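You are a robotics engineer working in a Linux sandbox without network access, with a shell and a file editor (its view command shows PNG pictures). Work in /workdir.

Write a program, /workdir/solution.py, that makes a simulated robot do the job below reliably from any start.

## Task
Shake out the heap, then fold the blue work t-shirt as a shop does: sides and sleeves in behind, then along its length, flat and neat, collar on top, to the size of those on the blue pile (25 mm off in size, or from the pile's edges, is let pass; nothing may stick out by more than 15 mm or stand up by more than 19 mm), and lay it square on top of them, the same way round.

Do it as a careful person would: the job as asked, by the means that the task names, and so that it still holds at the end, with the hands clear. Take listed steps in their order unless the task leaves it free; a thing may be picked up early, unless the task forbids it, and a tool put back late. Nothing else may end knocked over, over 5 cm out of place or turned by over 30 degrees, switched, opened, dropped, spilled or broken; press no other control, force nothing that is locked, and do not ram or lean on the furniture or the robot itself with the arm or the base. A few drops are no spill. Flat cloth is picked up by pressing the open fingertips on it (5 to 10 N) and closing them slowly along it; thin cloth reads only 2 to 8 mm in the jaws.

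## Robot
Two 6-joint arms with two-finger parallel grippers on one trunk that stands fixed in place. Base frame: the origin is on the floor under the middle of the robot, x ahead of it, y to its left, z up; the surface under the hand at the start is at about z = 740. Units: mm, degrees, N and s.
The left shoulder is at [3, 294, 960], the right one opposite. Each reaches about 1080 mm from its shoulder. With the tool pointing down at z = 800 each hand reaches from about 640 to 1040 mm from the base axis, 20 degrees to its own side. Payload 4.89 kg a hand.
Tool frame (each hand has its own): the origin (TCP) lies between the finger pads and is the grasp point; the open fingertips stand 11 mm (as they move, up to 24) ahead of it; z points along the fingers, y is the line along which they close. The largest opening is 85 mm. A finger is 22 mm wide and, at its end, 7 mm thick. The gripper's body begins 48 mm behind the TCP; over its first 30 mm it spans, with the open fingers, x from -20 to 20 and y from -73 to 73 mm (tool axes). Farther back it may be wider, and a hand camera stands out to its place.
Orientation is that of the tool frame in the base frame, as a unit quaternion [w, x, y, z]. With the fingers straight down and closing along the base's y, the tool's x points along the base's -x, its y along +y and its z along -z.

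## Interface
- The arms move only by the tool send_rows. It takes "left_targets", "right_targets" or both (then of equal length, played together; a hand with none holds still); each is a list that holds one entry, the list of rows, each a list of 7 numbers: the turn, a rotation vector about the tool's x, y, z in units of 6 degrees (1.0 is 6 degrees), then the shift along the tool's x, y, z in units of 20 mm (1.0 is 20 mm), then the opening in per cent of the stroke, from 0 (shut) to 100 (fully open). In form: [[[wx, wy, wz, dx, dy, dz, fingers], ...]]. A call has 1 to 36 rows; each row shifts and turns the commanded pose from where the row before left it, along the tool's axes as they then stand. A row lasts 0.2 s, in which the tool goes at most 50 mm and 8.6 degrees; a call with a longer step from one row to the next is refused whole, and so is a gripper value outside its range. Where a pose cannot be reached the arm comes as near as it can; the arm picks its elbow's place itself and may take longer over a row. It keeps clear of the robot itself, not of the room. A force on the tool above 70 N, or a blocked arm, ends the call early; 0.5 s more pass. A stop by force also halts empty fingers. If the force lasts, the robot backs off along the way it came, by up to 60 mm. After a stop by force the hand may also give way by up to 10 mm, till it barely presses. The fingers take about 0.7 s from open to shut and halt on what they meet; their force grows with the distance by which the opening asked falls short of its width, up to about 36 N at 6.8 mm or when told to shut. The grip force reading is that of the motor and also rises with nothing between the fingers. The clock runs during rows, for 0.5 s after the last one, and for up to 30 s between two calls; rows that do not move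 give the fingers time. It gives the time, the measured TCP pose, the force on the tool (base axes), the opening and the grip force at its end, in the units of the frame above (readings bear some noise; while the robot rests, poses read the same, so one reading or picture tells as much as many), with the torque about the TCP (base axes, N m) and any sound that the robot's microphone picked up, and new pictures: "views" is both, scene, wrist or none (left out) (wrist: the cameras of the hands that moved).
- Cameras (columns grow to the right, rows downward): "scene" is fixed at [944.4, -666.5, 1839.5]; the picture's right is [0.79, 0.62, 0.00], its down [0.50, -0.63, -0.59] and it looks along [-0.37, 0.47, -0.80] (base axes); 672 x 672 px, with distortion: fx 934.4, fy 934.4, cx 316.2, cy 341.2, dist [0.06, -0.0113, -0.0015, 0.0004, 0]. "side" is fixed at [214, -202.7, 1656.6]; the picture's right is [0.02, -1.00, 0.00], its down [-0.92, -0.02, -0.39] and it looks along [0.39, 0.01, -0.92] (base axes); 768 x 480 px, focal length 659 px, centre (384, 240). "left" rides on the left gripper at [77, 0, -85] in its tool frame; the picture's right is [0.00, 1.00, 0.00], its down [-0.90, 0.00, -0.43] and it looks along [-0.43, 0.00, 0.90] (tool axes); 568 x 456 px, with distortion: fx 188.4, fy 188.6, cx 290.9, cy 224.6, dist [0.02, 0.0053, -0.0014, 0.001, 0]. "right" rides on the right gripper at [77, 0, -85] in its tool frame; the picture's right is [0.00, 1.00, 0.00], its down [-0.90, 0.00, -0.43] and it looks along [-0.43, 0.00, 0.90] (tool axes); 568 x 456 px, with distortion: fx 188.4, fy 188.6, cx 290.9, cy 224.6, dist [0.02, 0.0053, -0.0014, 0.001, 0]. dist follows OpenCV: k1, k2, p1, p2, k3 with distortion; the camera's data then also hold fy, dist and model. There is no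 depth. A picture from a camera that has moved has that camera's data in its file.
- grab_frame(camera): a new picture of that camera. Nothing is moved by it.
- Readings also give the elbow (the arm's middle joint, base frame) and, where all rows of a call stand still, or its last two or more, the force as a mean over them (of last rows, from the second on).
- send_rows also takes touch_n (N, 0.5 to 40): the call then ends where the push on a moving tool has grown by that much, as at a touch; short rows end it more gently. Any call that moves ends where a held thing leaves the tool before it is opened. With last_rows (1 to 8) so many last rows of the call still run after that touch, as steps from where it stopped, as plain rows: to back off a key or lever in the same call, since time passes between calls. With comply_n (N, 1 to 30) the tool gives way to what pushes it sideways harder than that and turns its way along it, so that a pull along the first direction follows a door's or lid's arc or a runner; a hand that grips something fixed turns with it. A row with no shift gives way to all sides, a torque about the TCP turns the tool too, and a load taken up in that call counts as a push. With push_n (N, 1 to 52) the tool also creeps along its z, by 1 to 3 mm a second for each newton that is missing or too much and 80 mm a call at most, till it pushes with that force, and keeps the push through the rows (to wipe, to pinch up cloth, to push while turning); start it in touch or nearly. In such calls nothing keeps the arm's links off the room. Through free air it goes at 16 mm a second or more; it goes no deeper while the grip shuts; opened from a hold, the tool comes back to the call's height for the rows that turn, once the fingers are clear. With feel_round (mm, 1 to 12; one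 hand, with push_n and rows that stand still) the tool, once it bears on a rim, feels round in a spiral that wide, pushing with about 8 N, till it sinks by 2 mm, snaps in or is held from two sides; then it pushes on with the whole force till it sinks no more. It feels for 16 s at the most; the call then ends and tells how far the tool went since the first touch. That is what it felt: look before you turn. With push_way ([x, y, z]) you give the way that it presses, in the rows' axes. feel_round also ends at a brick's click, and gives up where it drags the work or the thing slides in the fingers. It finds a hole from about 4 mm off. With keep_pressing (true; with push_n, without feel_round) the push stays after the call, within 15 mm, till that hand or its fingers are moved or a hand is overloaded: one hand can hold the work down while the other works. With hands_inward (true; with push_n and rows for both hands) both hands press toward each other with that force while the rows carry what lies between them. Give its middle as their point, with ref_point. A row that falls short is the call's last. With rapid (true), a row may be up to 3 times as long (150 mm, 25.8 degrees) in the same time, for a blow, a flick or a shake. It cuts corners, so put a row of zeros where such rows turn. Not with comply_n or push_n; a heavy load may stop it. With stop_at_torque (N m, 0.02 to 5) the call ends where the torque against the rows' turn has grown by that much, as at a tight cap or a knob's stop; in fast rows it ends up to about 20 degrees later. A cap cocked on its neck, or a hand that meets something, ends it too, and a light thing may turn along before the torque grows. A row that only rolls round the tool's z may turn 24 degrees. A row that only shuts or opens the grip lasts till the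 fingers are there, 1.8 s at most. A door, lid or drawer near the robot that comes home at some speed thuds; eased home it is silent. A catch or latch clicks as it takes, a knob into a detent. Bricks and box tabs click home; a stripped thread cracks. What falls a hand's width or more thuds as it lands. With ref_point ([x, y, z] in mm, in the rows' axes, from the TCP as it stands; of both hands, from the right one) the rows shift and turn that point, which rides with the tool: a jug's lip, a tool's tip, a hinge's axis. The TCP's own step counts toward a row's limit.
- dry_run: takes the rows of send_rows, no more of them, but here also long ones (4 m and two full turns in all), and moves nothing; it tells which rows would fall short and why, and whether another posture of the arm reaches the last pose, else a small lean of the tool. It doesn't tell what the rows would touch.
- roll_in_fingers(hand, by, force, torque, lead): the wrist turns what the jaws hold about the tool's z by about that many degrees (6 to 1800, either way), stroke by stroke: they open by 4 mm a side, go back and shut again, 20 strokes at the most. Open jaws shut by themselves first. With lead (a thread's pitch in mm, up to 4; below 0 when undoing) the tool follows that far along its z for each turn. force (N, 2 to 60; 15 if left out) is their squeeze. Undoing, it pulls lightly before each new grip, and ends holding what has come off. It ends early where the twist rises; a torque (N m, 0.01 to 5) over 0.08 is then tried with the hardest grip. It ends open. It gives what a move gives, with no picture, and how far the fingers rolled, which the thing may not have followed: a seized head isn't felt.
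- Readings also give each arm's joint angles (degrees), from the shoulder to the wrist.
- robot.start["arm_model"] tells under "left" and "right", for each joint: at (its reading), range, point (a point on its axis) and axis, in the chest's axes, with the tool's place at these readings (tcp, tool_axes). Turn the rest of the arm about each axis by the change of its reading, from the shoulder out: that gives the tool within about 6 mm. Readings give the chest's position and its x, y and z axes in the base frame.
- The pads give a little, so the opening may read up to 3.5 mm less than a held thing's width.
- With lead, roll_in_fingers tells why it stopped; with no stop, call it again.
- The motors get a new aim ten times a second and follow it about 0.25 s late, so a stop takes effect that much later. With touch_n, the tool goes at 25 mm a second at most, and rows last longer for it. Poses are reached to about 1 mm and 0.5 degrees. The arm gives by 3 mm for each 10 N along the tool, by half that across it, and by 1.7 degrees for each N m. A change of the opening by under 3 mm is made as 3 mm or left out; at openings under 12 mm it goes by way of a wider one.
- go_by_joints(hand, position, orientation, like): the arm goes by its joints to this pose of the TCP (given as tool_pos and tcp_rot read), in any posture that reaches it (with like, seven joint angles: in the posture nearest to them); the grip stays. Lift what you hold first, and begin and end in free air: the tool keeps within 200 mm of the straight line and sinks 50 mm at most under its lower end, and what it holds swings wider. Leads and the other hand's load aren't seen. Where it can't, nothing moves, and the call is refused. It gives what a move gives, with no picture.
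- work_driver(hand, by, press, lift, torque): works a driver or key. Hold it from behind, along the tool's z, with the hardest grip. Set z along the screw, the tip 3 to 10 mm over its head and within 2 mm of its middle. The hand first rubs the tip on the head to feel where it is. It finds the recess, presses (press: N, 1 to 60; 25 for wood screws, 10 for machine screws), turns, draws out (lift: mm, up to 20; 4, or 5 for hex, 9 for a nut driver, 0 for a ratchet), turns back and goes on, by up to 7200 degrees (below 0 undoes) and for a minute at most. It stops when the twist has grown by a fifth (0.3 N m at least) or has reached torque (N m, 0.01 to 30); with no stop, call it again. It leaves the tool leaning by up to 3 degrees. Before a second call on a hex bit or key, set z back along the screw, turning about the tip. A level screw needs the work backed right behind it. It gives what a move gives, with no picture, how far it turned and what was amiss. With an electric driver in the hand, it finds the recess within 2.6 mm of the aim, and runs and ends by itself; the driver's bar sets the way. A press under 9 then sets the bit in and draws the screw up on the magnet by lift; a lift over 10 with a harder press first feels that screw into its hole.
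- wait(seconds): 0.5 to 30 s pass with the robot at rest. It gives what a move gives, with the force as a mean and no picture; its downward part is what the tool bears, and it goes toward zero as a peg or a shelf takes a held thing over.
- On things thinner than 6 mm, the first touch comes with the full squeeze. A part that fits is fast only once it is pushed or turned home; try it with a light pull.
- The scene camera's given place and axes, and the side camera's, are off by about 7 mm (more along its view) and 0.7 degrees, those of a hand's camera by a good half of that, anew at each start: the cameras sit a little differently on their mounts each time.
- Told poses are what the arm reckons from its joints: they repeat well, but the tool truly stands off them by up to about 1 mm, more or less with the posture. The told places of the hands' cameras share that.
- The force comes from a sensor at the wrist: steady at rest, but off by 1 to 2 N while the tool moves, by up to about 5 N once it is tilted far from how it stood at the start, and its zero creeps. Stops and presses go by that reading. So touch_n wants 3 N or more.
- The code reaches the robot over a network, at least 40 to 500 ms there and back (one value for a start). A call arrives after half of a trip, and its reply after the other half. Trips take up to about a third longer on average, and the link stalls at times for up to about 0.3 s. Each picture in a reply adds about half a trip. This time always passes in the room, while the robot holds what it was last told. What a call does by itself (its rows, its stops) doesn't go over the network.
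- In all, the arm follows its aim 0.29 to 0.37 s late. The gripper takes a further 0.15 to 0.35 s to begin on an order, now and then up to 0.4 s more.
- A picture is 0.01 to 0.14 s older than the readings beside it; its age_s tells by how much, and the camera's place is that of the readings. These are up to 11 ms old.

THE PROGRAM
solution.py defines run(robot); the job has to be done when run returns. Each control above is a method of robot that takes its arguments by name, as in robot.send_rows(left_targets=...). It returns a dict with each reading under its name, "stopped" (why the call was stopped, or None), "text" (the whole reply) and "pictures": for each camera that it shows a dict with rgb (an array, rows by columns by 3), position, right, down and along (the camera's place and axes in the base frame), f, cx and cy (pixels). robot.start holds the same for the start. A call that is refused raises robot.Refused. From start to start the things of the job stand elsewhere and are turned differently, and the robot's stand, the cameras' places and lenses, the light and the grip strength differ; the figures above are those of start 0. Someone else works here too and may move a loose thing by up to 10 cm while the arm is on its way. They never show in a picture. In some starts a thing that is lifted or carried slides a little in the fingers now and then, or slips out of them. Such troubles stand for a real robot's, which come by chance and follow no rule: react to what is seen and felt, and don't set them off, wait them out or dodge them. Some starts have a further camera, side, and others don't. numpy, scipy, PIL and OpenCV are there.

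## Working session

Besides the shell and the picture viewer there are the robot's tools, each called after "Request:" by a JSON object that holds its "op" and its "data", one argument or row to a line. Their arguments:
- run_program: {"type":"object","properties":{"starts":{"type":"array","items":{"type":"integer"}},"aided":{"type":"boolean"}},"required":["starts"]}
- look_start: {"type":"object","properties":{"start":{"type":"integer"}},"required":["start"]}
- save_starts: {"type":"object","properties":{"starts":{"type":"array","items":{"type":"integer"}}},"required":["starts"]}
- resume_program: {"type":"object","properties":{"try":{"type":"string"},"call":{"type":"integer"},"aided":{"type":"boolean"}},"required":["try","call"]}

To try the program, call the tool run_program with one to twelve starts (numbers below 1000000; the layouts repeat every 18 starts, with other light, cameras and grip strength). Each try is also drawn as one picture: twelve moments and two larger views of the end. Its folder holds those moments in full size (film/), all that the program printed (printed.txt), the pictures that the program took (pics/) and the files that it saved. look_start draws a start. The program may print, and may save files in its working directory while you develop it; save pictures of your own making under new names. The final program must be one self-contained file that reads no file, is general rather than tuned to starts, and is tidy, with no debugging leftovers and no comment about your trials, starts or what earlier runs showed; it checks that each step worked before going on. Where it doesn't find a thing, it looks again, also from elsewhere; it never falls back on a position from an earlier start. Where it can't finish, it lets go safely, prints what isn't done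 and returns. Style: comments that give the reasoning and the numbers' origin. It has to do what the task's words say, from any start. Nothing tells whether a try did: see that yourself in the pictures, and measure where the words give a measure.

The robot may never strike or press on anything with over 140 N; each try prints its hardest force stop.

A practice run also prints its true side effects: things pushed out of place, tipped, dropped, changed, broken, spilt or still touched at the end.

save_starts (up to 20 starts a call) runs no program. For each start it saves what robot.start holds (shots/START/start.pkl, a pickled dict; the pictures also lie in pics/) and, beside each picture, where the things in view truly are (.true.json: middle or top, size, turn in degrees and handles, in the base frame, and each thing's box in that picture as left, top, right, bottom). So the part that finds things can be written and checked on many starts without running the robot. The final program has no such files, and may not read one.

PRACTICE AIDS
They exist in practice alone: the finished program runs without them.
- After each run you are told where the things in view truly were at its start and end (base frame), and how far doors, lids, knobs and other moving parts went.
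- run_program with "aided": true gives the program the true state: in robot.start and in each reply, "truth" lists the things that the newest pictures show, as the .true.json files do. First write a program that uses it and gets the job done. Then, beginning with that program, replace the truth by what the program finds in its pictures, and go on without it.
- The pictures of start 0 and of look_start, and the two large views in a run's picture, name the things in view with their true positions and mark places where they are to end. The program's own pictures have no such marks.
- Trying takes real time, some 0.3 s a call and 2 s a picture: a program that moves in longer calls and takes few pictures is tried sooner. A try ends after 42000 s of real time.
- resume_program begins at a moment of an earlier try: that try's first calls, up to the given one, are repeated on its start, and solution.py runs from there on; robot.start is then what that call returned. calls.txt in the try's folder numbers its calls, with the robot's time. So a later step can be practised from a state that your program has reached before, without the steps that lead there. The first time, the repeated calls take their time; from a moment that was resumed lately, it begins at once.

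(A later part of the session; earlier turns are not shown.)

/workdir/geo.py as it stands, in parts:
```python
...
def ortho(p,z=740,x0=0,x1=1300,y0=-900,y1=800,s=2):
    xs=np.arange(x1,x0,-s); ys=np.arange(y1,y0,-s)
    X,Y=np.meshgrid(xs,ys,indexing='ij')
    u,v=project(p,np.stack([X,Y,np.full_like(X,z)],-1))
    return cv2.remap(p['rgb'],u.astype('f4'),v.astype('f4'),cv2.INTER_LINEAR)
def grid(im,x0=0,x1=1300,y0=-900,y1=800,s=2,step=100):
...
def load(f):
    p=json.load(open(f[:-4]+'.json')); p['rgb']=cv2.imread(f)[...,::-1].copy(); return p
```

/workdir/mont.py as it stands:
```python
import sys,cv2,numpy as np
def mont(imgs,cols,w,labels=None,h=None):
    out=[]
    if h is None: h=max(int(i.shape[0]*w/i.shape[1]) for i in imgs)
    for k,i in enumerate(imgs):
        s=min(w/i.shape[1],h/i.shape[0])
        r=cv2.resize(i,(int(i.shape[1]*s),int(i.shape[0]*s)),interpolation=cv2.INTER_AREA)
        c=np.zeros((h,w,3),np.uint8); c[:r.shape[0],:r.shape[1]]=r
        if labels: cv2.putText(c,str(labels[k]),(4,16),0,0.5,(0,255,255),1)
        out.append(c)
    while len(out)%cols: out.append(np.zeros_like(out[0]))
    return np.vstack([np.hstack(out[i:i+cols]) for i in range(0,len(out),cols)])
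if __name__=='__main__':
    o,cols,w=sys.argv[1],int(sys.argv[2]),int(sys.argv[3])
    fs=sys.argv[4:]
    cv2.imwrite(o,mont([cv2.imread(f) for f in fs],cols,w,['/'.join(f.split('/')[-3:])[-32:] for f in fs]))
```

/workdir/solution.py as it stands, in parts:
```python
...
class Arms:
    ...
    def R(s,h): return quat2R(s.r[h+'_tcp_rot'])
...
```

View /workdir/v/o1.png

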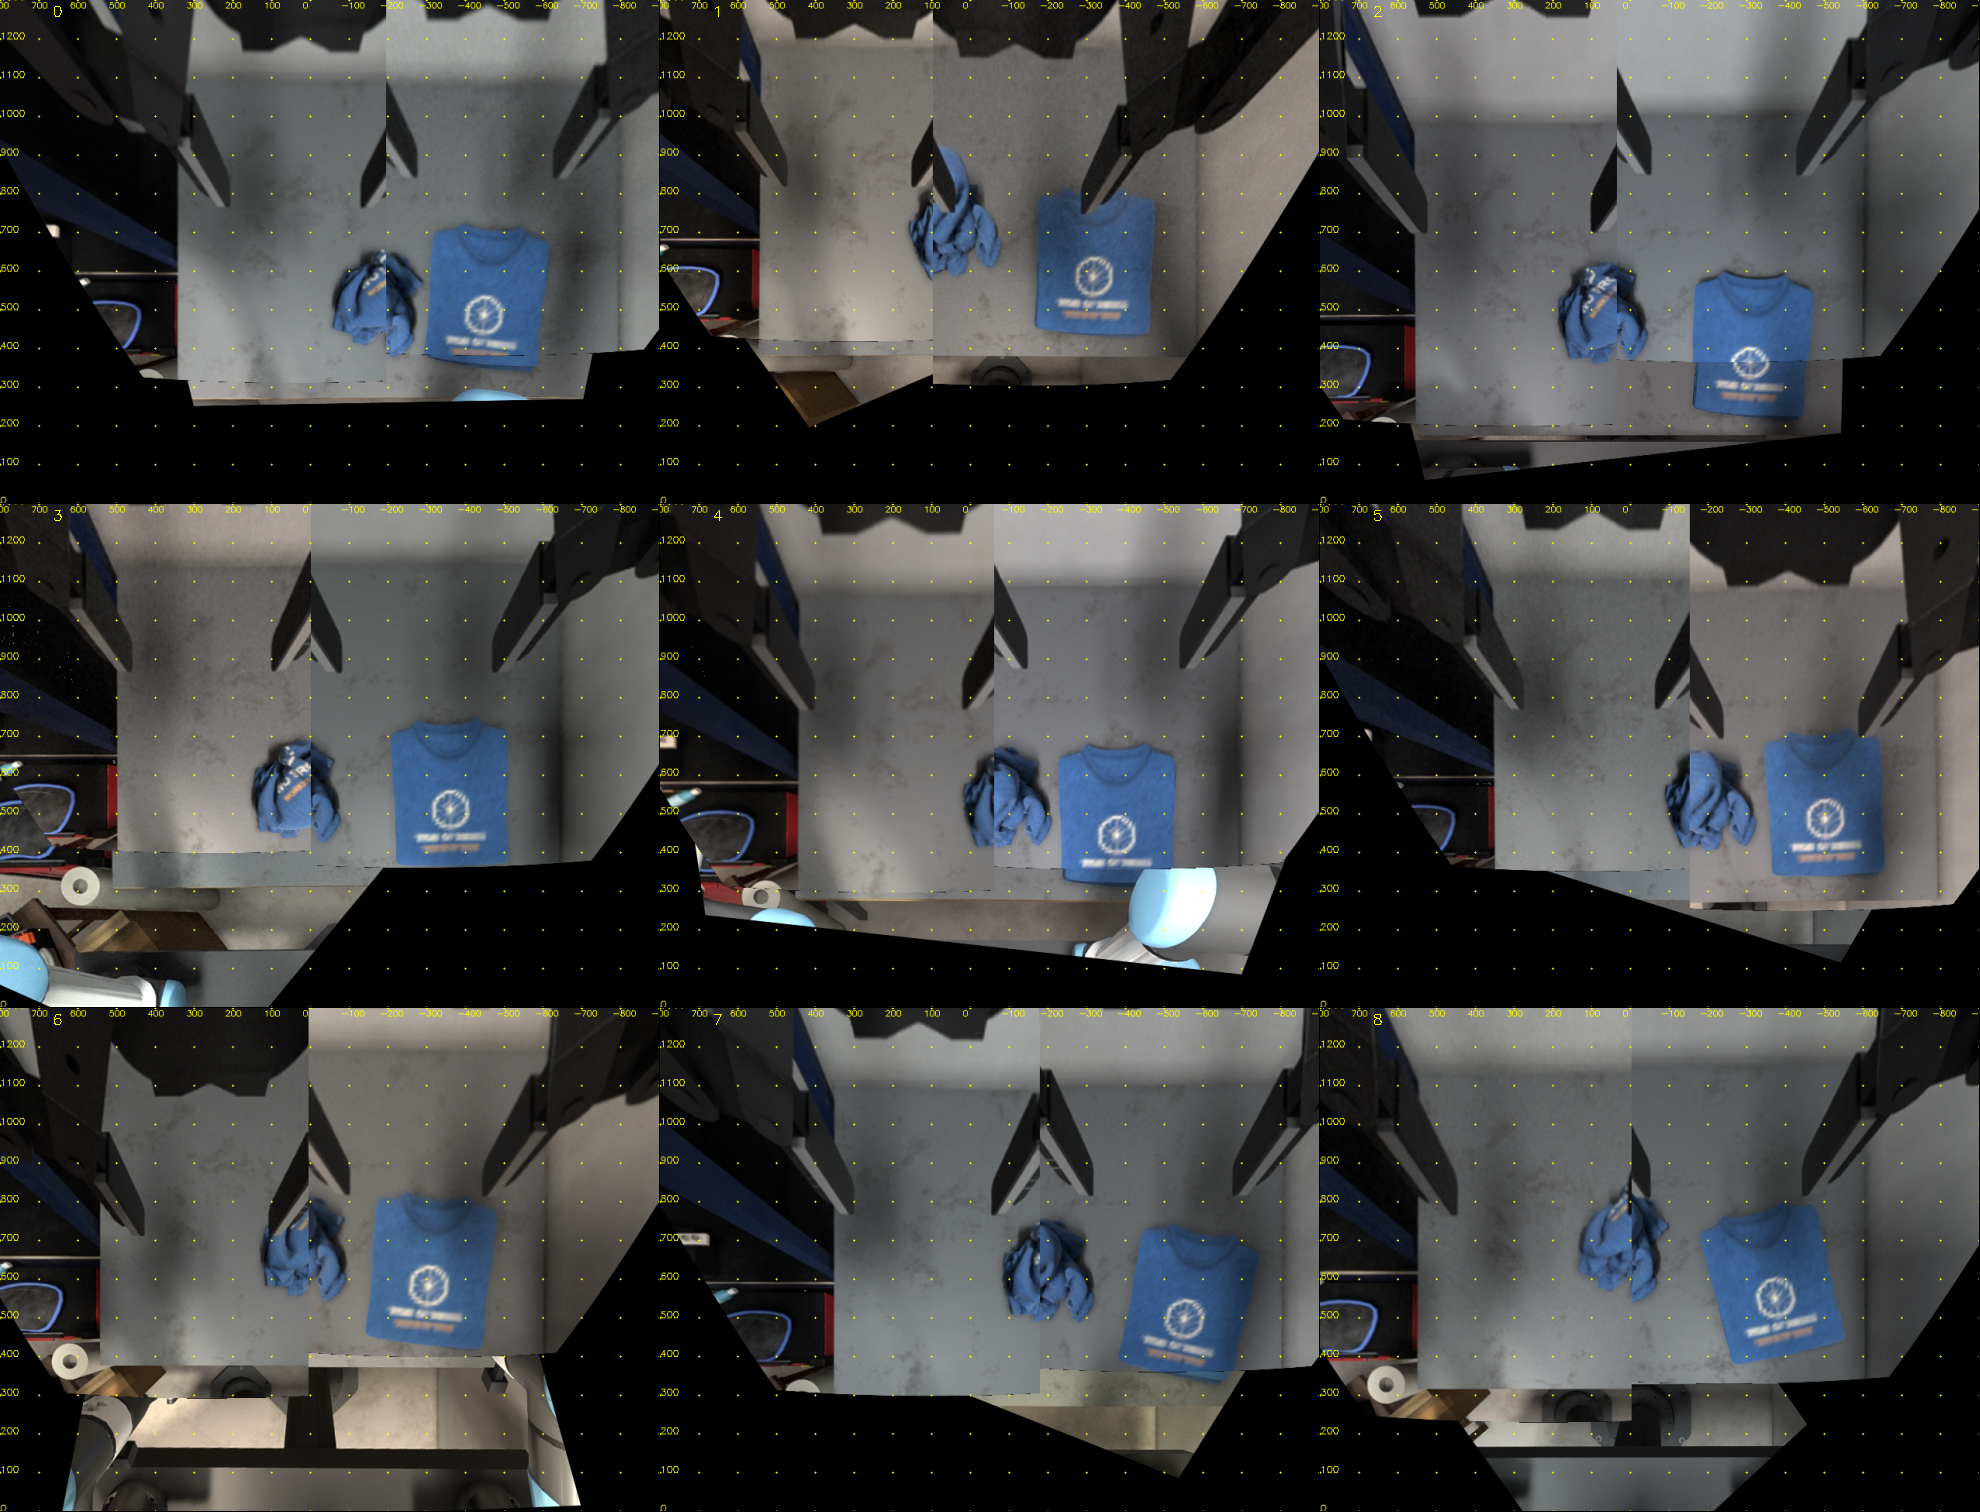

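```bash
cd /workdir; cat > kin.py <<'E'
import numpy as np
from scipy.spatial.transform import Rotation as Rot
V=np.array
SIDE={'left':1,'right':-1}
DOWN=np.diag([-1.,1,-1])
def quat2R(q): return Rot.from_quat([q[1],q[2],q[3],q[0]]).as_matrix()
def ori(yaw=0,tilt=0,roll=0):
    """tool tilted from straight down toward azimuth yaw; roll is about vertical before tilting, absolute"""
    return Rot.from_euler('ZYZ',[yaw,-tilt,roll-yaw],degrees=True).as_matrix()@DOWN
def ik(h,p,R):
    """elbow-up posture: returns dict of points and joint angles, or None"""
    s=SIDE[h]; base=V([60,420*s,960.]); z=R[:,2]
    w3=p-242*z; d=w3-base; r=np.hypot(d[0],d[1])
    if r<140: return None
    a=np.arctan2(d[1],d[0])+s*np.arcsin(134/r)
    rad=V([np.cos(a),np.sin(a),0]); inw=s*V([np.sin(a),-np.cos(a),0]); up=V([0,0,1.])
    zr,zu,zi=z@rad,z@up,z@inw
    n=np.hypot(zr,zu)
    ax=(-zu*rad+zr*up)/max(n,1e-6)
    w2=w3-100*ax; w1=w2-127*inw
    e=w1-base; er,eu=e@rad,e[2]; L=np.hypot(er,eu)
    c=(L*L-425**2-392**2)/(2*425*392)
    q3=np.arccos(np.clip(c,-1,1)); q2=np.arctan2(er,eu)-np.arctan2(392*np.sin(q3),425+392*np.cos(q3))
    el=base+425*(np.sin(q2)*rad+np.cos(q2)*up)+7*inw
    q4=q2+q3+np.arctan2(ax[2],ax@rad); q5=np.arctan2(n,zi)
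    x=R[:,0]; q6=np.arctan2(s*(np.cross(-ax,x)@z),-ax@x)
    return dict(q=np.degrees([-s*a if s>0 else a,q2,q3,q4,q5,q6]),L=L,base=base,el=el,w1=w1,w2=w2,w3=w3,inw=inw,rad=rad,ax=ax)
if __name__=='__main__':
    np.set_printoptions(precision=1,suppress=True)
    for h,p,q in [('left',[539.3,15.5,1600.1],[0.653,0.272,0.653,-0.271]),('right',[601.2,-397.9,1190.4],[0.378,-0.461,0.759,0.262]),('left',[558.3,49.7,1047.2],[0,0,1,0]),('right',[635.2,-445.3,1063.5],[0,0,1,0])]:
        print(ik(h,V(p),quat2R(q)))
E
python3 kin.py
```

```text
{'q': array([ 16.8,  -1.6,  74.5, 162.8,  61.6,   0.1]), 'L': np.float64(650.6609901791346), 'base': array([ 60., 420., 960.]), 'el': array([  46.5,  416.8, 1384.8]), 'w1': array([ 405.2,  308.7, 1500.2]), 'w2': array([ 368.6,  187.1, 1500.2]), 'w3': array([ 368.6,  187.1, 1600.2]), 'inw': array([-0.3, -1. ,  0. ]), 'rad': array([ 1. , -0.3,  0. ]), 'ax': array([ 0., -0.,  1.])}
{'q': array([-34.9,  -2.6,  96.7,  79.1,  36.7, 105.1]), 'L': np.float64(543.2575961056026), 'base': array([  60., -420.,  960.]), 'el': array([  48.4, -403.4, 1384.6]), 'w1': array([ 368.9, -627.3, 1356. ]), 'w2': array([ 441.6, -523.2, 1356. ]), 'w3': array([ 520.8, -578.5, 1330. ]), 'inw': array([ 0.6,  0.8, -0. ]), 'rad': array([ 0.8, -0.6,  0. ]), 'ax': array([ 0.8, -0.6, -0.3])}
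{'q': array([ 24.2,  16.7,  84.8, 101.5,  90. , -24.2]), 'L': np.float64(603.8237992586239), 'base': array([ 60., 420., 960.]), 'el': array([ 168.5,  363.7, 1367.1]), 'w1': array([ 519. ,  206.5, 1289.2]), 'w2': array([ 467.1,   90.6, 1289.2]), 'w3': array([ 558.3,   49.7, 1289.2]), 'inw': array([-0.4, -0.9,  0. ]), 'rad': array([ 0.9, -0.4,  0. ]), 'ax': array([ 0.9, -0.4,  0. ])}
{'q': array([-16. ,  10.1,  90.6, 100.7,  90. ,  16. ]), 'L': np.float64(575.256681986711), 'base': array([  60., -420.,  960.]), 'el': array([ 133.8, -433.9, 1378.4]), 'w1': array([ 504.1, -539.9, 1305.5]), 'w2': array([ 539.1, -417.8, 1305.5]), 'w3': array([ 635.2, -445.3, 1305.5]), 'inw': array([ 0.3,  1. , -0. ]), 'rad': array([ 1. , -0.3,  0. ]), 'ax': array([ 1. , -0.3,  0. ])}
```

```bash
cd /workdir; cat > lib.py <<'E'
import time
from kin import *
H=('left','right')
np.set_printoptions(precision=1,suppress=True,linewidth=160)
class Arms:
    def __init__(s,robot):
        s.robot=robot; s.r=robot.start; s.grip={h:(100 if s.r[h+'_gripper_width']>80 else 0 if s.r[h+'_gripper_width']<20 else s.r[h+'_gripper_width']/.85) for h in H}
        s.truth=s.r.get('truth')
    def pos(s,h): return V(s.r[h+'_tool_pos'],float)
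    def R(s,h): return quat2R(s.r[h+'_tcp_rot'])
    def shirt(s):
        return [o for o in s.truth if o['name']=='blue work t-shirt'][0]
    def frame(s,c):
        r=s.robot.grab_frame(camera=c)
        s.note(r); return r['pictures'][c]
    def note(s,r):
        if r.get('truth') and any(o['name']=='blue work t-shirt' for o in r['truth']):
            s.truth=r['truth']; t=s.shirt(); print('   truth',t['own_corners'],'neck',t['neck'],'open',t['lies_open'],'top',t['top_z'])
    def go(s,*legs,views=None,**kw):
        """leg: dict(left=(p,R,grip),right=...,step=mm,turn=deg,n=rows); None keeps the value"""
        hands=[h for h in H if any(h in l for l in legs)]
        cur={h:[s.pos(h),s.R(h),s.grip[h]] for h in hands}; rows={h:[] for h in hands}
        for l in legs:
            tg={}
            for h in hands:
                t=list(l.get(h,()))+[None]*3
                tg[h]=[cur[h][i] if t[i] is None else t[i] for i in range(3)]; tg[h][0]=V(tg[h][0],float)
            n=l.get('n',1)
            for h,(p,R,g) in tg.items():
                n=max(n,np.linalg.norm(p-cur[h][0])/l.get('step',49),np.degrees(Rot.from_matrix(cur[h][1].T@R).magnitude())/l.get('turn',8.4))
            n=int(np.ceil(n))
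            for h,(p,R,g) in tg.items():
                p0,Rk,g0=cur[h]; w=Rot.from_matrix(Rk.T@R).as_rotvec()/n; d=(p-p0)/n
                for k in range(n):
                    gk=g0+(g-g0)*(k+1)/n if l.get('ramp') else g
                    rows[h].append([float(x) for x in (*(np.degrees(w)/6),*(Rk.T@d/20),gk)]); Rk=Rk@Rot.from_rotvec(w).as_matrix()
                cur[h]=[p,R,g]
        N=len(rows[hands[0]]); t=time.time()
        for i in range(0,N,36):
            a={h+'_targets':[rows[h][i:i+36]] for h in hands}
            if views and i+36>=N: a['views']=views
            s.r=s.robot.send_rows(**a,**kw)
            if s.r['stopped']: break
        for h in hands: s.grip[h]=cur[h][2]
        print('--',N,'rows, real',round(time.time()-t,1),'clock',s.r['clock'],s.r['stopped'] or '',[l for l in s.r['text'].split('\n') if ('reach' in l or 'leant' in l or 'sound' in l or 'left the' in l)])
        for h in hands: print('  ',h,'want',np.round(cur[h][0]),'is',s.pos(h),'rerr',round(np.degrees(Rot.from_matrix(s.R(h).T@cur[h][1]).magnitude()),1),'F',s.r[h+'_force'],'w',s.r[h+'_gripper_width'],s.r[h+'_grasp_force'])
        s.note(s.r)
        return s.r
E
cat > solution.py <<'E'
import sys; sys.path.insert(0,'/workdir')
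from lib import *
def run(robot):
    A=Arms(robot)
    A.go(dict(left=([520,0,1300],ori(0,0,0)),right=([450,-380,1250],ori(0,0,0))),views='wrist')
    A.go(dict(left=([520,0,1300],ori(0,80,0))),views='wrist')
    A.go(dict(left=([450,100,1550],ori(0,80,0))),views='wrist')
    A.go(dict(left=([450,100,1700],ori(0,100,0))),views='wrist')
    A.go(dict(left=([450,100,1450],ori(60,80,60))),views='wrist')
    A.go(dict(left=([550,50,1300],ori(60,70,60))),views='wrist')
    A.go(dict(left=([300,150,1250],ori(70,60,70))),views='wrist')
    A.go(dict(left=([450,150,1250],ori(0,0,0))))
    A.go(dict(left=([520,-50,1400],ori(-45,80,-45))),views='wrist')
E

```

```text
(no output)
```

Request:
{"op": "run_program", "data": {
  "starts": [4],
  "aided": true
}}

```text
start 4: the program ran to its end; ended at 18 s after 9 calls; force stops 0; side effects: none; picture: runs/004_start4/film.png
truly, at the start (base frame, mm): blue work t-shirt middle [540.0, -84.0, 780.0], its own corners (two of the hem, then the upper outer ends) [[421.0, -80.0, 742.0], [550.0, -64.0, 741.0], [442.0, -194.0, 741.0], [463.0, -18.0, 741.0]], the middle of its top edge [674.0, -103.0, 745.0], 13% lying open; folded blue work t-shirt middle [496.0, -375.0, 769.0], turned -90.0 degrees; folded blue work t-shirt middle [502.0, -384.0, 749.0], turned -93.0 degrees
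truly, at the end (base frame, mm): blue work t-shirt middle [540.0, -84.0, 780.0], its own corners (two of the hem, then the upper outer ends) [[421.0, -80.0, 742.0], [550.0, -64.0, 741.0], [442.0, -194.0, 741.0], [463.0, -18.0, 741.0]], the middle of its top edge [674.0, -103.0, 745.0], 13% lying open
8   99.2 1549.6] rerr 0.4 F [3.0, 1.8, 3.7] w 85.2 0.2
   truth [[421.0, -80.0, 742.0], [550.0, -64.0, 741.0], [442.0, -194.0, 741.0], [463.0, -18.0, 741.0]] neck [674.0, -103.0, 745.0] open 0.13 top 877.0
-- 4 rows, real 1.3 clock 9.4  []
   left want [ 450.  100. 1700.] is [ 448.5   99.5 1700. ] rerr 0.4 F [3.8, 2.1, 4.2] w 85.2 0.0
   truth [[421.0, -80.0, 742.0], [550.0, -64.0, 741.0], [442.0, -194.0, 741.0], [463.0, -18.0, 741.0]] neck [674.0, -103.0, 745.0] open 0.13 top 877.0
-- 8 rows, real 1.4 clock 11.3  ['left hand out of reach, approached as far as the arm can: row 4 (row 4: joint 5 at its end (1 is at the shoulder); short by 5.0 mm and 2.0 degrees)']
   left want [ 450.  100. 1450.] is [ 450.7  100.4 1580.6] rerr 33.1 F [3.5, 0.6, 4.6] w 85.2 0.0
   truth [[421.0, -80.0, 742.0], [550.0, -64.0, 741.0], [442.0, -194.0, 741.0], [463.0, -18.0, 741.0]] neck [674.0, -103.0, 745.0] open 0.13 top 877.0
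-- 7 rows, real 1.2 clock 12.5  ['left hand out of reach, approached as far as the arm can: row 1 (row 1: joint 5 at its end (1 is at the shoulder); short by 32.0 mm and 5.0 degrees)']
   left want [ 550.   50. 1300.] is [ 455.7  100.1 1570.3] rerr 36.5 F [3.6, 0.9, 4.6] w 85.2 0.0
   truth [[421.0, -80.0, 742.0], [550.0, -64.0, 741.0], [442.0, -194.0, 741.0], [463.0, -18.0, 741.0]] neck [674.0, -103.0, 745.0] open 0.13 top 877.0
-- 8 rows, real 1.1 clock 13.7  ['left hand out of reach, approached as far as the arm can: row 1 (row 1: joint 5 at its end (1 is at the shoulder); short by 41.0 mm and 6.0 degrees)']
   left want [ 300.  150. 1250.] is [ 455.1  101.7 1566.7] rerr 49.7 F [3.2, 1.2, 4.5] w 85.2 0.2
   truth [[421.0, -80.0, 742.0], [550.0, -64.0, 741.0], [442.0, -194.0, 741.0], [463.0, -18.0, 741.0]] neck [674.0, -103.0, 745.0] open 0.13 top 877.0
-- 12 rows, real 0.8 clock 15.1  ["left hand out of reach, approached as far as the arm can: row 1 (row 1: the arm would meet the robot's body; short by 3.0 mm and 1.0 degrees)"]
   left want [ 450.  150. 1250.] is [ 454.8  105.4 1543.7] rerr 87.2 F [3.1, 0.9, 4.0] w 85.2 0.0
   truth [[421.0, -80.0, 742.0], [550.0, -64.0, 741.0], [442.0, -194.0, 741.0], [463.0, -18.0, 741.0]] neck [674.0, -103.0, 745.0] open 0.13 top 877.0
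-- 9 rows, real 1.8 clock 17.9  []
   left want [ 520.  -50. 1400.] is [ 518.8  -50.6 1400.1] rerr 0.5 F [3.5, 2.8, 2.8] w 85.2 0.0
   truth [[421.0, -80.0, 742.0], [550.0, -64.0, 741.0], [442.0, -194.0, 741.0], [463.0, -18.0, 741.0]] neck [674.0, -103.0, 745.0] open 0.13 top 877.0
```

```bash
cd /workdir; python3 -c "
from geo import *; from mont import mont
import glob
fs=sorted(glob.glob('runs/004_start4/pics/00[1-9]*.png'))
ims=[cv2.imread(f) for f in fs]
ims=[np.clip(255*(i/255.)**0.7,0,255).astype('u1') for i in ims]
cv2.imwrite('v/a.png',mont(ims,3,568,[f[-14:] for f in fs]))
"
```

```text
(no output)
```

View /workdir/v/a.png

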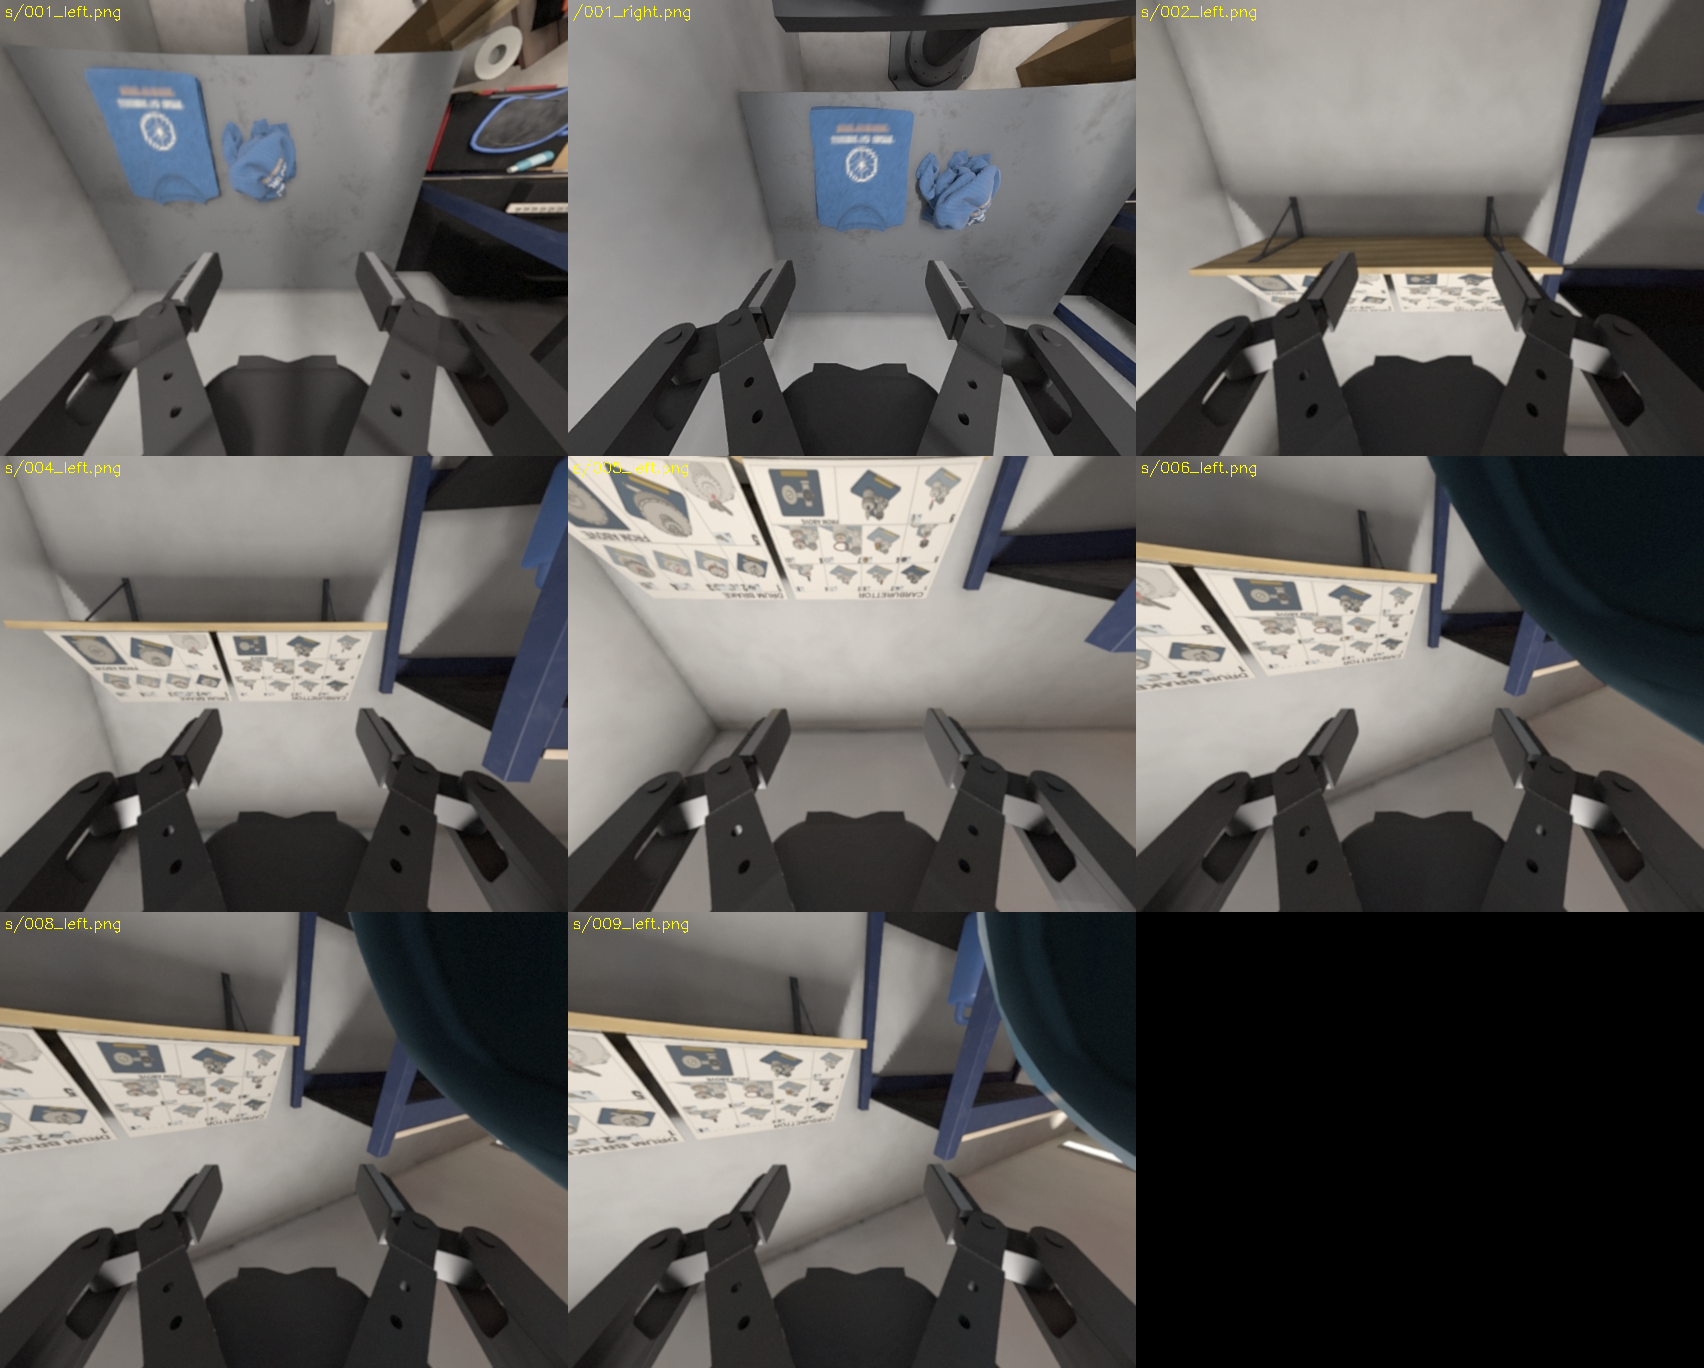

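```bash
cd /workdir; cat >> geo.py <<'E'
def ray(p,u,v):
    K=np.array([[p['f'],0,p['cx']],[0,p.get('fy',p['f']),p['cy']],[0,0,1.]])
    x,y=cv2.undistortPoints(np.array([[[u,v]]],float),K,np.array(p.get('dist',[0]*5),float))[0,0]
    d=np.array(p['along'])+x*np.array(p['right'])+y*np.array(p['down']); return np.array(p['position']),d/np.linalg.norm(d)
def tri(obs):
    A=np.zeros((3,3));b=np.zeros(3)
    for p,u,v in obs:
        o,d=ray(p,u,v); M=np.eye(3)-np.outer(d,d); A+=M;b+=M@o
    return np.linalg.solve(A,b)
E
python3 -c "
from geo import *
np.set_printoptions(precision=0,suppress=True)
import glob
fs=sorted(glob.glob('runs/004_start4/pics/00[1-9]*.png')); print(fs)
P=[load(f) for f in fs]
print('shelf left',tri([(P[2],426,270),(P[3],387,170),(P[5],300,122)]))
print('shelf right',tri([(P[2],54,272),(P[3],5,168)]))
print('post top',tri([(P[3],510,319),(P[4],542,192),(P[5],379,236),(P[6],378,241)]))
print('back post top',tri([(P[3],386,235),(P[4],405,132),(P[5],299,190)]))
print('bracket bottom',tri([(P[2],354,198),(P[3],326,124),(P[5],226,55)]))
"; python3 -c "
import sys; sys.path.insert(0,'/workdir')
from geo import *; from mont import mont
import glob
fs=sorted(glob.glob('/workdir/runs/004_start4/pics/001*.png'))
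cv2.imwrite('/workdir/v/a.png',mont([grid(ortho(load(f)))[...,::-1] for f in fs],2,850))
"
```

```text
['runs/004_start4/pics/001_left.png', 'runs/004_start4/pics/001_right.png', 'runs/004_start4/pics/002_left.png', 'runs/004_start4/pics/004_left.png', 'runs/004_start4/pics/005_left.png', 'runs/004_start4/pics/006_left.png', 'runs/004_start4/pics/008_left.png', 'runs/004_start4/pics/009_left.png']
shelf left [ 866.  348. 1479.]
shelf right [ 863. -597. 1483.]
post top [ 664.  508. 1753.]
back post top [1085.  489. 1730.]
bracket bottom [1086.  221. 1321.]
```

View /workdir/v/a.png

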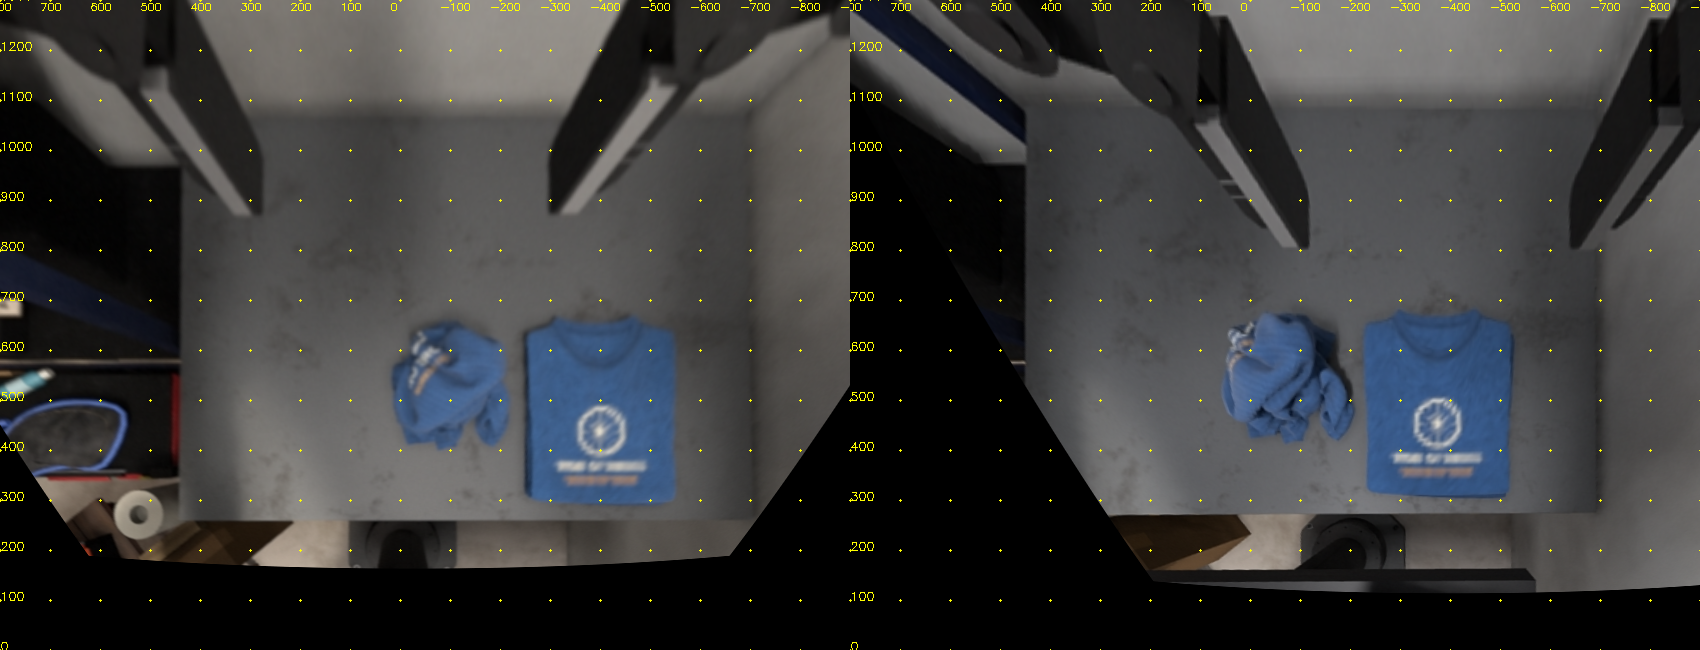

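```bash
cd /workdir; cat > solution.py <<'E'
import sys; sys.path.insert(0,'/workdir')
from lib import *
def run(robot):
    A=Arms(robot); print('start',time.strftime('%T'))
    t=A.shirt(); c=V(t['centre']); tip=V(t['own_corners'][2])
    op={540:45,557:70,492:30}[int(c[0])]
    d=(c-tip)[:2]; d/=np.linalg.norm(d); g=tip[:2]+d*25
    R=ori(0,0,np.degrees(np.arctan2(d[1],d[0]))-90)
    A.go(dict(right=([*g,900],R,op),left=([420,c[1]+420,1000],ori(-50,50,-50))),dict(right=([*g,785],R,op)),views='wrist')
    A.go(dict(right=([*g,750],R,op),step=5),touch_n=5)
    A.go(dict(right=(None,None,0),n=6,ramp=True),dict(right=(),n=2),push_n=7,views='wrist')
    A.go(dict(right=([*g,900],R,0)),dict(right=([c[0]+20,c[1]+100,1250],ori(30,20,30))),dict(right=([c[0]+20,c[1]+100,1720],ori(35,100,35))),dict(right=(),n=3),views='both')
    A.frame('left'); A.frame('side'); A.frame('left')
    print('end',time.strftime('%T'))
E
```

```text
(no output)
```

Request:
{"op": "run_program", "data": {
  "starts": [4,3,2],
  "aided": true
}}

```text
start 4: the program ran to its end; ended at 17 s after 7 calls; force stops 0; side effects: work tee is still touched; picture: runs/005_start4/film.png
truly, at the start (base frame, mm): blue work t-shirt middle [540.0, -84.0, 780.0], its own corners (two of the hem, then the upper outer ends) [[421.0, -80.0, 742.0], [550.0, -64.0, 741.0], [442.0, -194.0, 741.0], [463.0, -18.0, 741.0]], the middle of its top edge [674.0, -103.0, 745.0], 13% lying open; folded blue work t-shirt middle [496.0, -375.0, 769.0], turned -90.0 degrees; folded blue work t-shirt middle [502.0, -384.0, 749.0], turned -93.0 degrees
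truly, at the end (base frame, mm): blue work t-shirt middle [598.0, 39.0, 1373.0], its own corners (two of the hem, then the upper outer ends) [[494.0, 66.0, 1033.0], [660.0, 38.0, 1259.0], [591.0, 27.0, 1713.0], [670.0, 100.0, 1101.0]], the middle of its top edge [569.0, -17.0, 1415.0], 7% lying open
start 19:08:48
-- 12 rows, real 13.8 clock 3.2  []
   left want [ 420.  336. 1000.] is [ 420.   336.3 1000.2] rerr 0.2 F [2.2, 1.7, 1.8] w 85.2 0.1
   right want [ 459. -175.  785.] is [ 458.6 -175.5  784.9] rerr 0.3 F [-0.6, 0.0, 0.0] w 38.4 0.1
   truth [[421.0, -80.0, 742.0], [550.0, -64.0, 741.0], [442.0, -194.0, 741.0], [463.0, -18.0, 741.0]] neck [674.0, -103.0, 745.0] open 0.13 top 877.0
-- 7 rows, real 53.4 clock 5.5 stopped in row 6 (right hand): the force on the tool changed by as much as was asked; the commanded pose now lies on the row's line, as far along as the tool got []
   right want [ 459. -175.  750.] is [ 459.3 -175.1  766.7] rerr 0.2 F [-0.5, 0.0, 1.7] w 38.4 0.3
   truth [[421.0, -80.0, 742.0], [550.0, -64.0, 742.0], [438.0, -192.0, 741.0], [463.0, -18.0, 741.0]] neck [674.0, -103.0, 745.0] open 0.13 top 875.0
-- 8 rows, real 111.9 clock 9.4  []
   right want [ 459. -175.  767.] is [ 459.7 -174.9  767.2] rerr 0.5 F [0.8, 1.4, 6.9] w 4.3 34.2
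   truth [[421.0, -80.0, 742.0], [550.0, -65.0, 741.0], [450.0, -180.0, 741.0], [463.0, -18.0, 741.0]] neck [673.0, -104.0, 746.0] open 0.13 top 873.0
-- 25 rows, real 169.1 clock 15.4  []
   right want [ 560.   16. 1720.] is [ 562.7   14.4 1717.2] rerr 0.2 F [3.2, -0.9, -4.3] w 4.3 34.8
   truth [[485.0, 45.0, 1034.0], [659.0, 38.0, 1259.0], [591.0, 27.0, 1713.0], [667.0, 100.0, 1101.0]] neck [571.0, -22.0, 1415.0] open 0.06 top 1746.0
   truth [[490.0, 49.0, 1033.0], [657.0, 37.0, 1259.0], [591.0, 27.0, 1713.0], [664.0, 98.0, 1101.0]] neck [567.0, -18.0, 1415.0] open 0.07 top 1746.0
   truth [[502.0, 74.0, 1032.0], [663.0, 44.0, 1260.0], [591.0, 27.0, 1713.0], [670.0, 107.0, 1102.0]] neck [574.0, -17.0, 1414.0] open 0.07 top 1746.0
   truth [[499.0, 75.0, 1033.0], [663.0, 41.0, 1260.0], [591.0, 27.0, 1713.0], [672.0, 105.0, 1102.0]] neck [572.0, -17.0, 1414.0] open 0.07 top 1746.0
end 19:15:10

start 3: the program ran to its end; ended at 16 s after 7 calls; force stops 0; side effects: work tee is still touched; picture: runs/005_start3/film.png
truly, at the start (base frame, mm): blue work t-shirt middle [557.0, 41.0, 780.0], its own corners (two of the hem, then the upper outer ends) [[440.0, 61.0, 742.0], [570.0, 59.0, 742.0], [445.0, -54.0, 741.0], [490.0, 117.0, 741.0]], the middle of its top edge [687.0, 3.0, 745.0], 13% lying open; folded blue work t-shirt middle [555.0, -354.0, 769.0], turned -89.0 degrees; folded blue work t-shirt middle [561.0, -361.0, 749.0], turned -92.0 degrees
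truly, at the end (base frame, mm): blue work t-shirt middle [604.0, 163.0, 1383.0], its own corners (two of the hem, then the upper outer ends) [[499.0, 157.0, 1042.0], [659.0, 154.0, 1267.0], [600.0, 154.0, 1721.0], [664.0, 210.0, 1107.0]], the middle of its top edge [581.0, 117.0, 1420.0], 7% lying open
start 19:08:48
-- 12 rows, real 18.6 clock 3.1  []
   left want [ 420.  461. 1000.] is [ 420.5  460.8 1000.2] rerr 0.2 F [-2.3, 2.7, -4.3] w 85.1 0.0
   right want [464. -38. 785.] is [463.8 -37.9 784.8] rerr 0.1 F [0.1, 0.1, 0.5] w 59.2 0.2
   truth [[440.0, 61.0, 742.0], [570.0, 59.0, 741.0], [445.0, -54.0, 741.0], [490.0, 117.0, 741.0]] neck [687.0, 3.0, 745.0] open 0.13 top 875.0
-- 7 rows, real 54.1 clock 5.1 stopped in row 7 (right hand): the force on the tool changed by as much as was asked; the commanded pose now lies on the row's line, as far along as the tool got []
   right want [464. -38. 750.] is [464.4 -37.7 761.1] rerr 0.3 F [-0.1, -0.3, 1.5] w 59.5 0.2
   truth [[440.0, 61.0, 742.0], [570.0, 59.0, 741.0], [445.0, -54.0, 741.0], [490.0, 117.0, 741.0]] neck [687.0, 3.0, 745.0] open 0.13 top 872.0
-- 8 rows, real 110.8 clock 9.3  []
   right want [464. -38. 761.] is [466.4 -36.5 766.2] rerr 0.3 F [0.7, 1.1, 6.9] w 4.8 36.3
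   truth [[440.0, 61.0, 742.0], [570.0, 59.0, 742.0], [465.0, -37.0, 741.0], [490.0, 117.0, 741.0]] neck [687.0, 3.0, 746.0] open 0.13 top 872.0
-- 26 rows, real 176.8 clock 15.2  []
   right want [ 577.  141. 1720.] is [ 578.9  139.6 1716.6] rerr 0.5 F [-3.5, 1.2, -0.2] w 4.5 37.1
   truth [[500.0, 165.0, 1041.0], [657.0, 151.0, 1267.0], [600.0, 154.0, 1722.0], [669.0, 208.0, 1107.0]] neck [577.0, 115.0, 1421.0] open 0.07 top 1747.0
   truth [[496.0, 157.0, 1042.0], [657.0, 151.0, 1267.0], [600.0, 154.0, 1721.0], [664.0, 205.0, 1106.0]] neck [578.0, 115.0, 1421.0] open 0.07 top 1747.0
   truth [[496.0, 155.0, 1042.0], [658.0, 152.0, 1267.0], [600.0, 154.0, 1721.0], [663.0, 206.0, 1106.0]] neck [579.0, 115.0, 1421.0] open 0.07 top 1747.0
   truth [[498.0, 156.0, 1042.0], [659.0, 154.0, 1267.0], [600.0, 154.0, 1721.0], [664.0, 209.0, 1107.0]] neck [580.0, 117.0, 1420.0] open 0.07 top 1747.0
end 19:15:01

start 2: the program ran to its end; ended at 15 s after 7 calls; force stops 0; side effects: work tee is still touched; picture: runs/005_start2/film.png
truly, at the start (base frame, mm): blue work t-shirt middle [492.0, 78.0, 780.0], its own corners (two of the hem, then the upper outer ends) [[373.0, 85.0, 742.0], [503.0, 97.0, 742.0], [391.0, -29.0, 741.0], [418.0, 146.0, 741.0]], the middle of its top edge [625.0, 54.0, 745.0], 13% lying open; folded blue work t-shirt middle [409.0, -303.0, 769.0], turned -94.0 degrees; folded blue work t-shirt middle [414.0, -316.0, 749.0], turned -96.0 degrees
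truly, at the end (base frame, mm): blue work t-shirt middle [549.0, 202.0, 1361.0], its own corners (two of the hem, then the upper outer ends) [[465.0, 252.0, 1019.0], [613.0, 208.0, 1248.0], [546.0, 177.0, 1713.0], [586.0, 276.0, 1088.0]], the middle of its top edge [551.0, 138.0, 1401.0], 7% lying open
start 19:08:48
-- 12 rows, real 15.4 clock 3.1  []
   left want [ 420.  498. 1000.] is [ 419.7  498.1 1000.1] rerr 0.2 F [0.8, 1.9, 1.5] w 85.2 0.1
   right want [408. -11. 785.] is [408.4 -10.2 784.5] rerr 0.2 F [-0.4, -0.3, -0.6] w 26.0 0.1
   truth [[373.0, 85.0, 742.0], [503.0, 97.0, 742.0], [391.0, -29.0, 741.0], [418.0, 146.0, 741.0]] neck [625.0, 54.0, 745.0] open 0.13 top 877.0
-- 7 rows, real 49.9 clock 4.9 stopped in row 6 (right hand): the force on the tool changed by as much as was asked; the commanded pose now lies on the row's line, as far along as the tool got []
   right want [408. -11. 750.] is [409.  -10.5 767.5] rerr 0.2 F [-0.3, 0.2, 2.4] w 26.0 0.2
   truth [[373.0, 85.0, 742.0], [503.0, 97.0, 742.0], [389.0, -25.0, 741.0], [418.0, 146.0, 741.0]] neck [625.0, 54.0, 745.0] open 0.13 top 876.0
-- 8 rows, real 101.1 clock 8.3  []
   right want [409. -10. 768.] is [409.1 -10.1 767.1] rerr 0.6 F [-0.3, 1.1, 6.3] w 4.0 20.7
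   truth [[373.0, 85.0, 742.0], [503.0, 96.0, 741.0], [396.0, -15.0, 741.0], [418.0, 146.0, 741.0]] neck [625.0, 53.0, 746.0] open 0.13 top 873.0
-- 26 rows, real 164.0 clock 14.2  []
   right want [ 512.  178. 1720.] is [ 517.6  178.5 1717.2] rerr 0.3 F [-1.1, 2.0, -0.2] w 4.0 20.7
   truth [[492.0, 269.0, 1019.0], [616.0, 207.0, 1249.0], [546.0, 177.0, 1713.0], [595.0, 280.0, 1089.0]] neck [553.0, 138.0, 1401.0] open 0.07 top 1741.0
   truth [[478.0, 261.0, 1019.0], [615.0, 207.0, 1248.0], [546.0, 177.0, 1713.0], [591.0, 278.0, 1089.0]] neck [553.0, 137.0, 1401.0] open 0.07 top 1741.0
   truth [[472.0, 257.0, 1019.0], [614.0, 207.0, 1248.0], [546.0, 177.0, 1713.0], [589.0, 276.0, 1088.0]] neck [552.0, 137.0, 1401.0] open 0.07 top 1741.0
   truth [[468.0, 253.0, 1019.0], [613.0, 207.0, 1248.0], [546.0, 177.0, 1713.0], [587.0, 276.0, 1088.0]] neck [551.0, 138.0, 1401.0] open 0.07 top 1741.0
end 19:14:29
```

```bash
cd /workdir; ls runs/005_start4/pics; python3 mont.py v/a.png 3 600 runs/005_start4/pics/00[1-9]*.png
```

```text
000_left.json
000_left.png
000_right.json
000_right.png
000_scene.json
000_scene.png
000_side.json
000_side.png
001_left.json
001_left.png
001_right.json
001_right.png
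004_right.json
004_right.png
005_right.json
005_right.png
005_scene.json
005_scene.png
006_left.json
006_left.png
007_side.json
007_side.png
008_left.json
008_left.png
```

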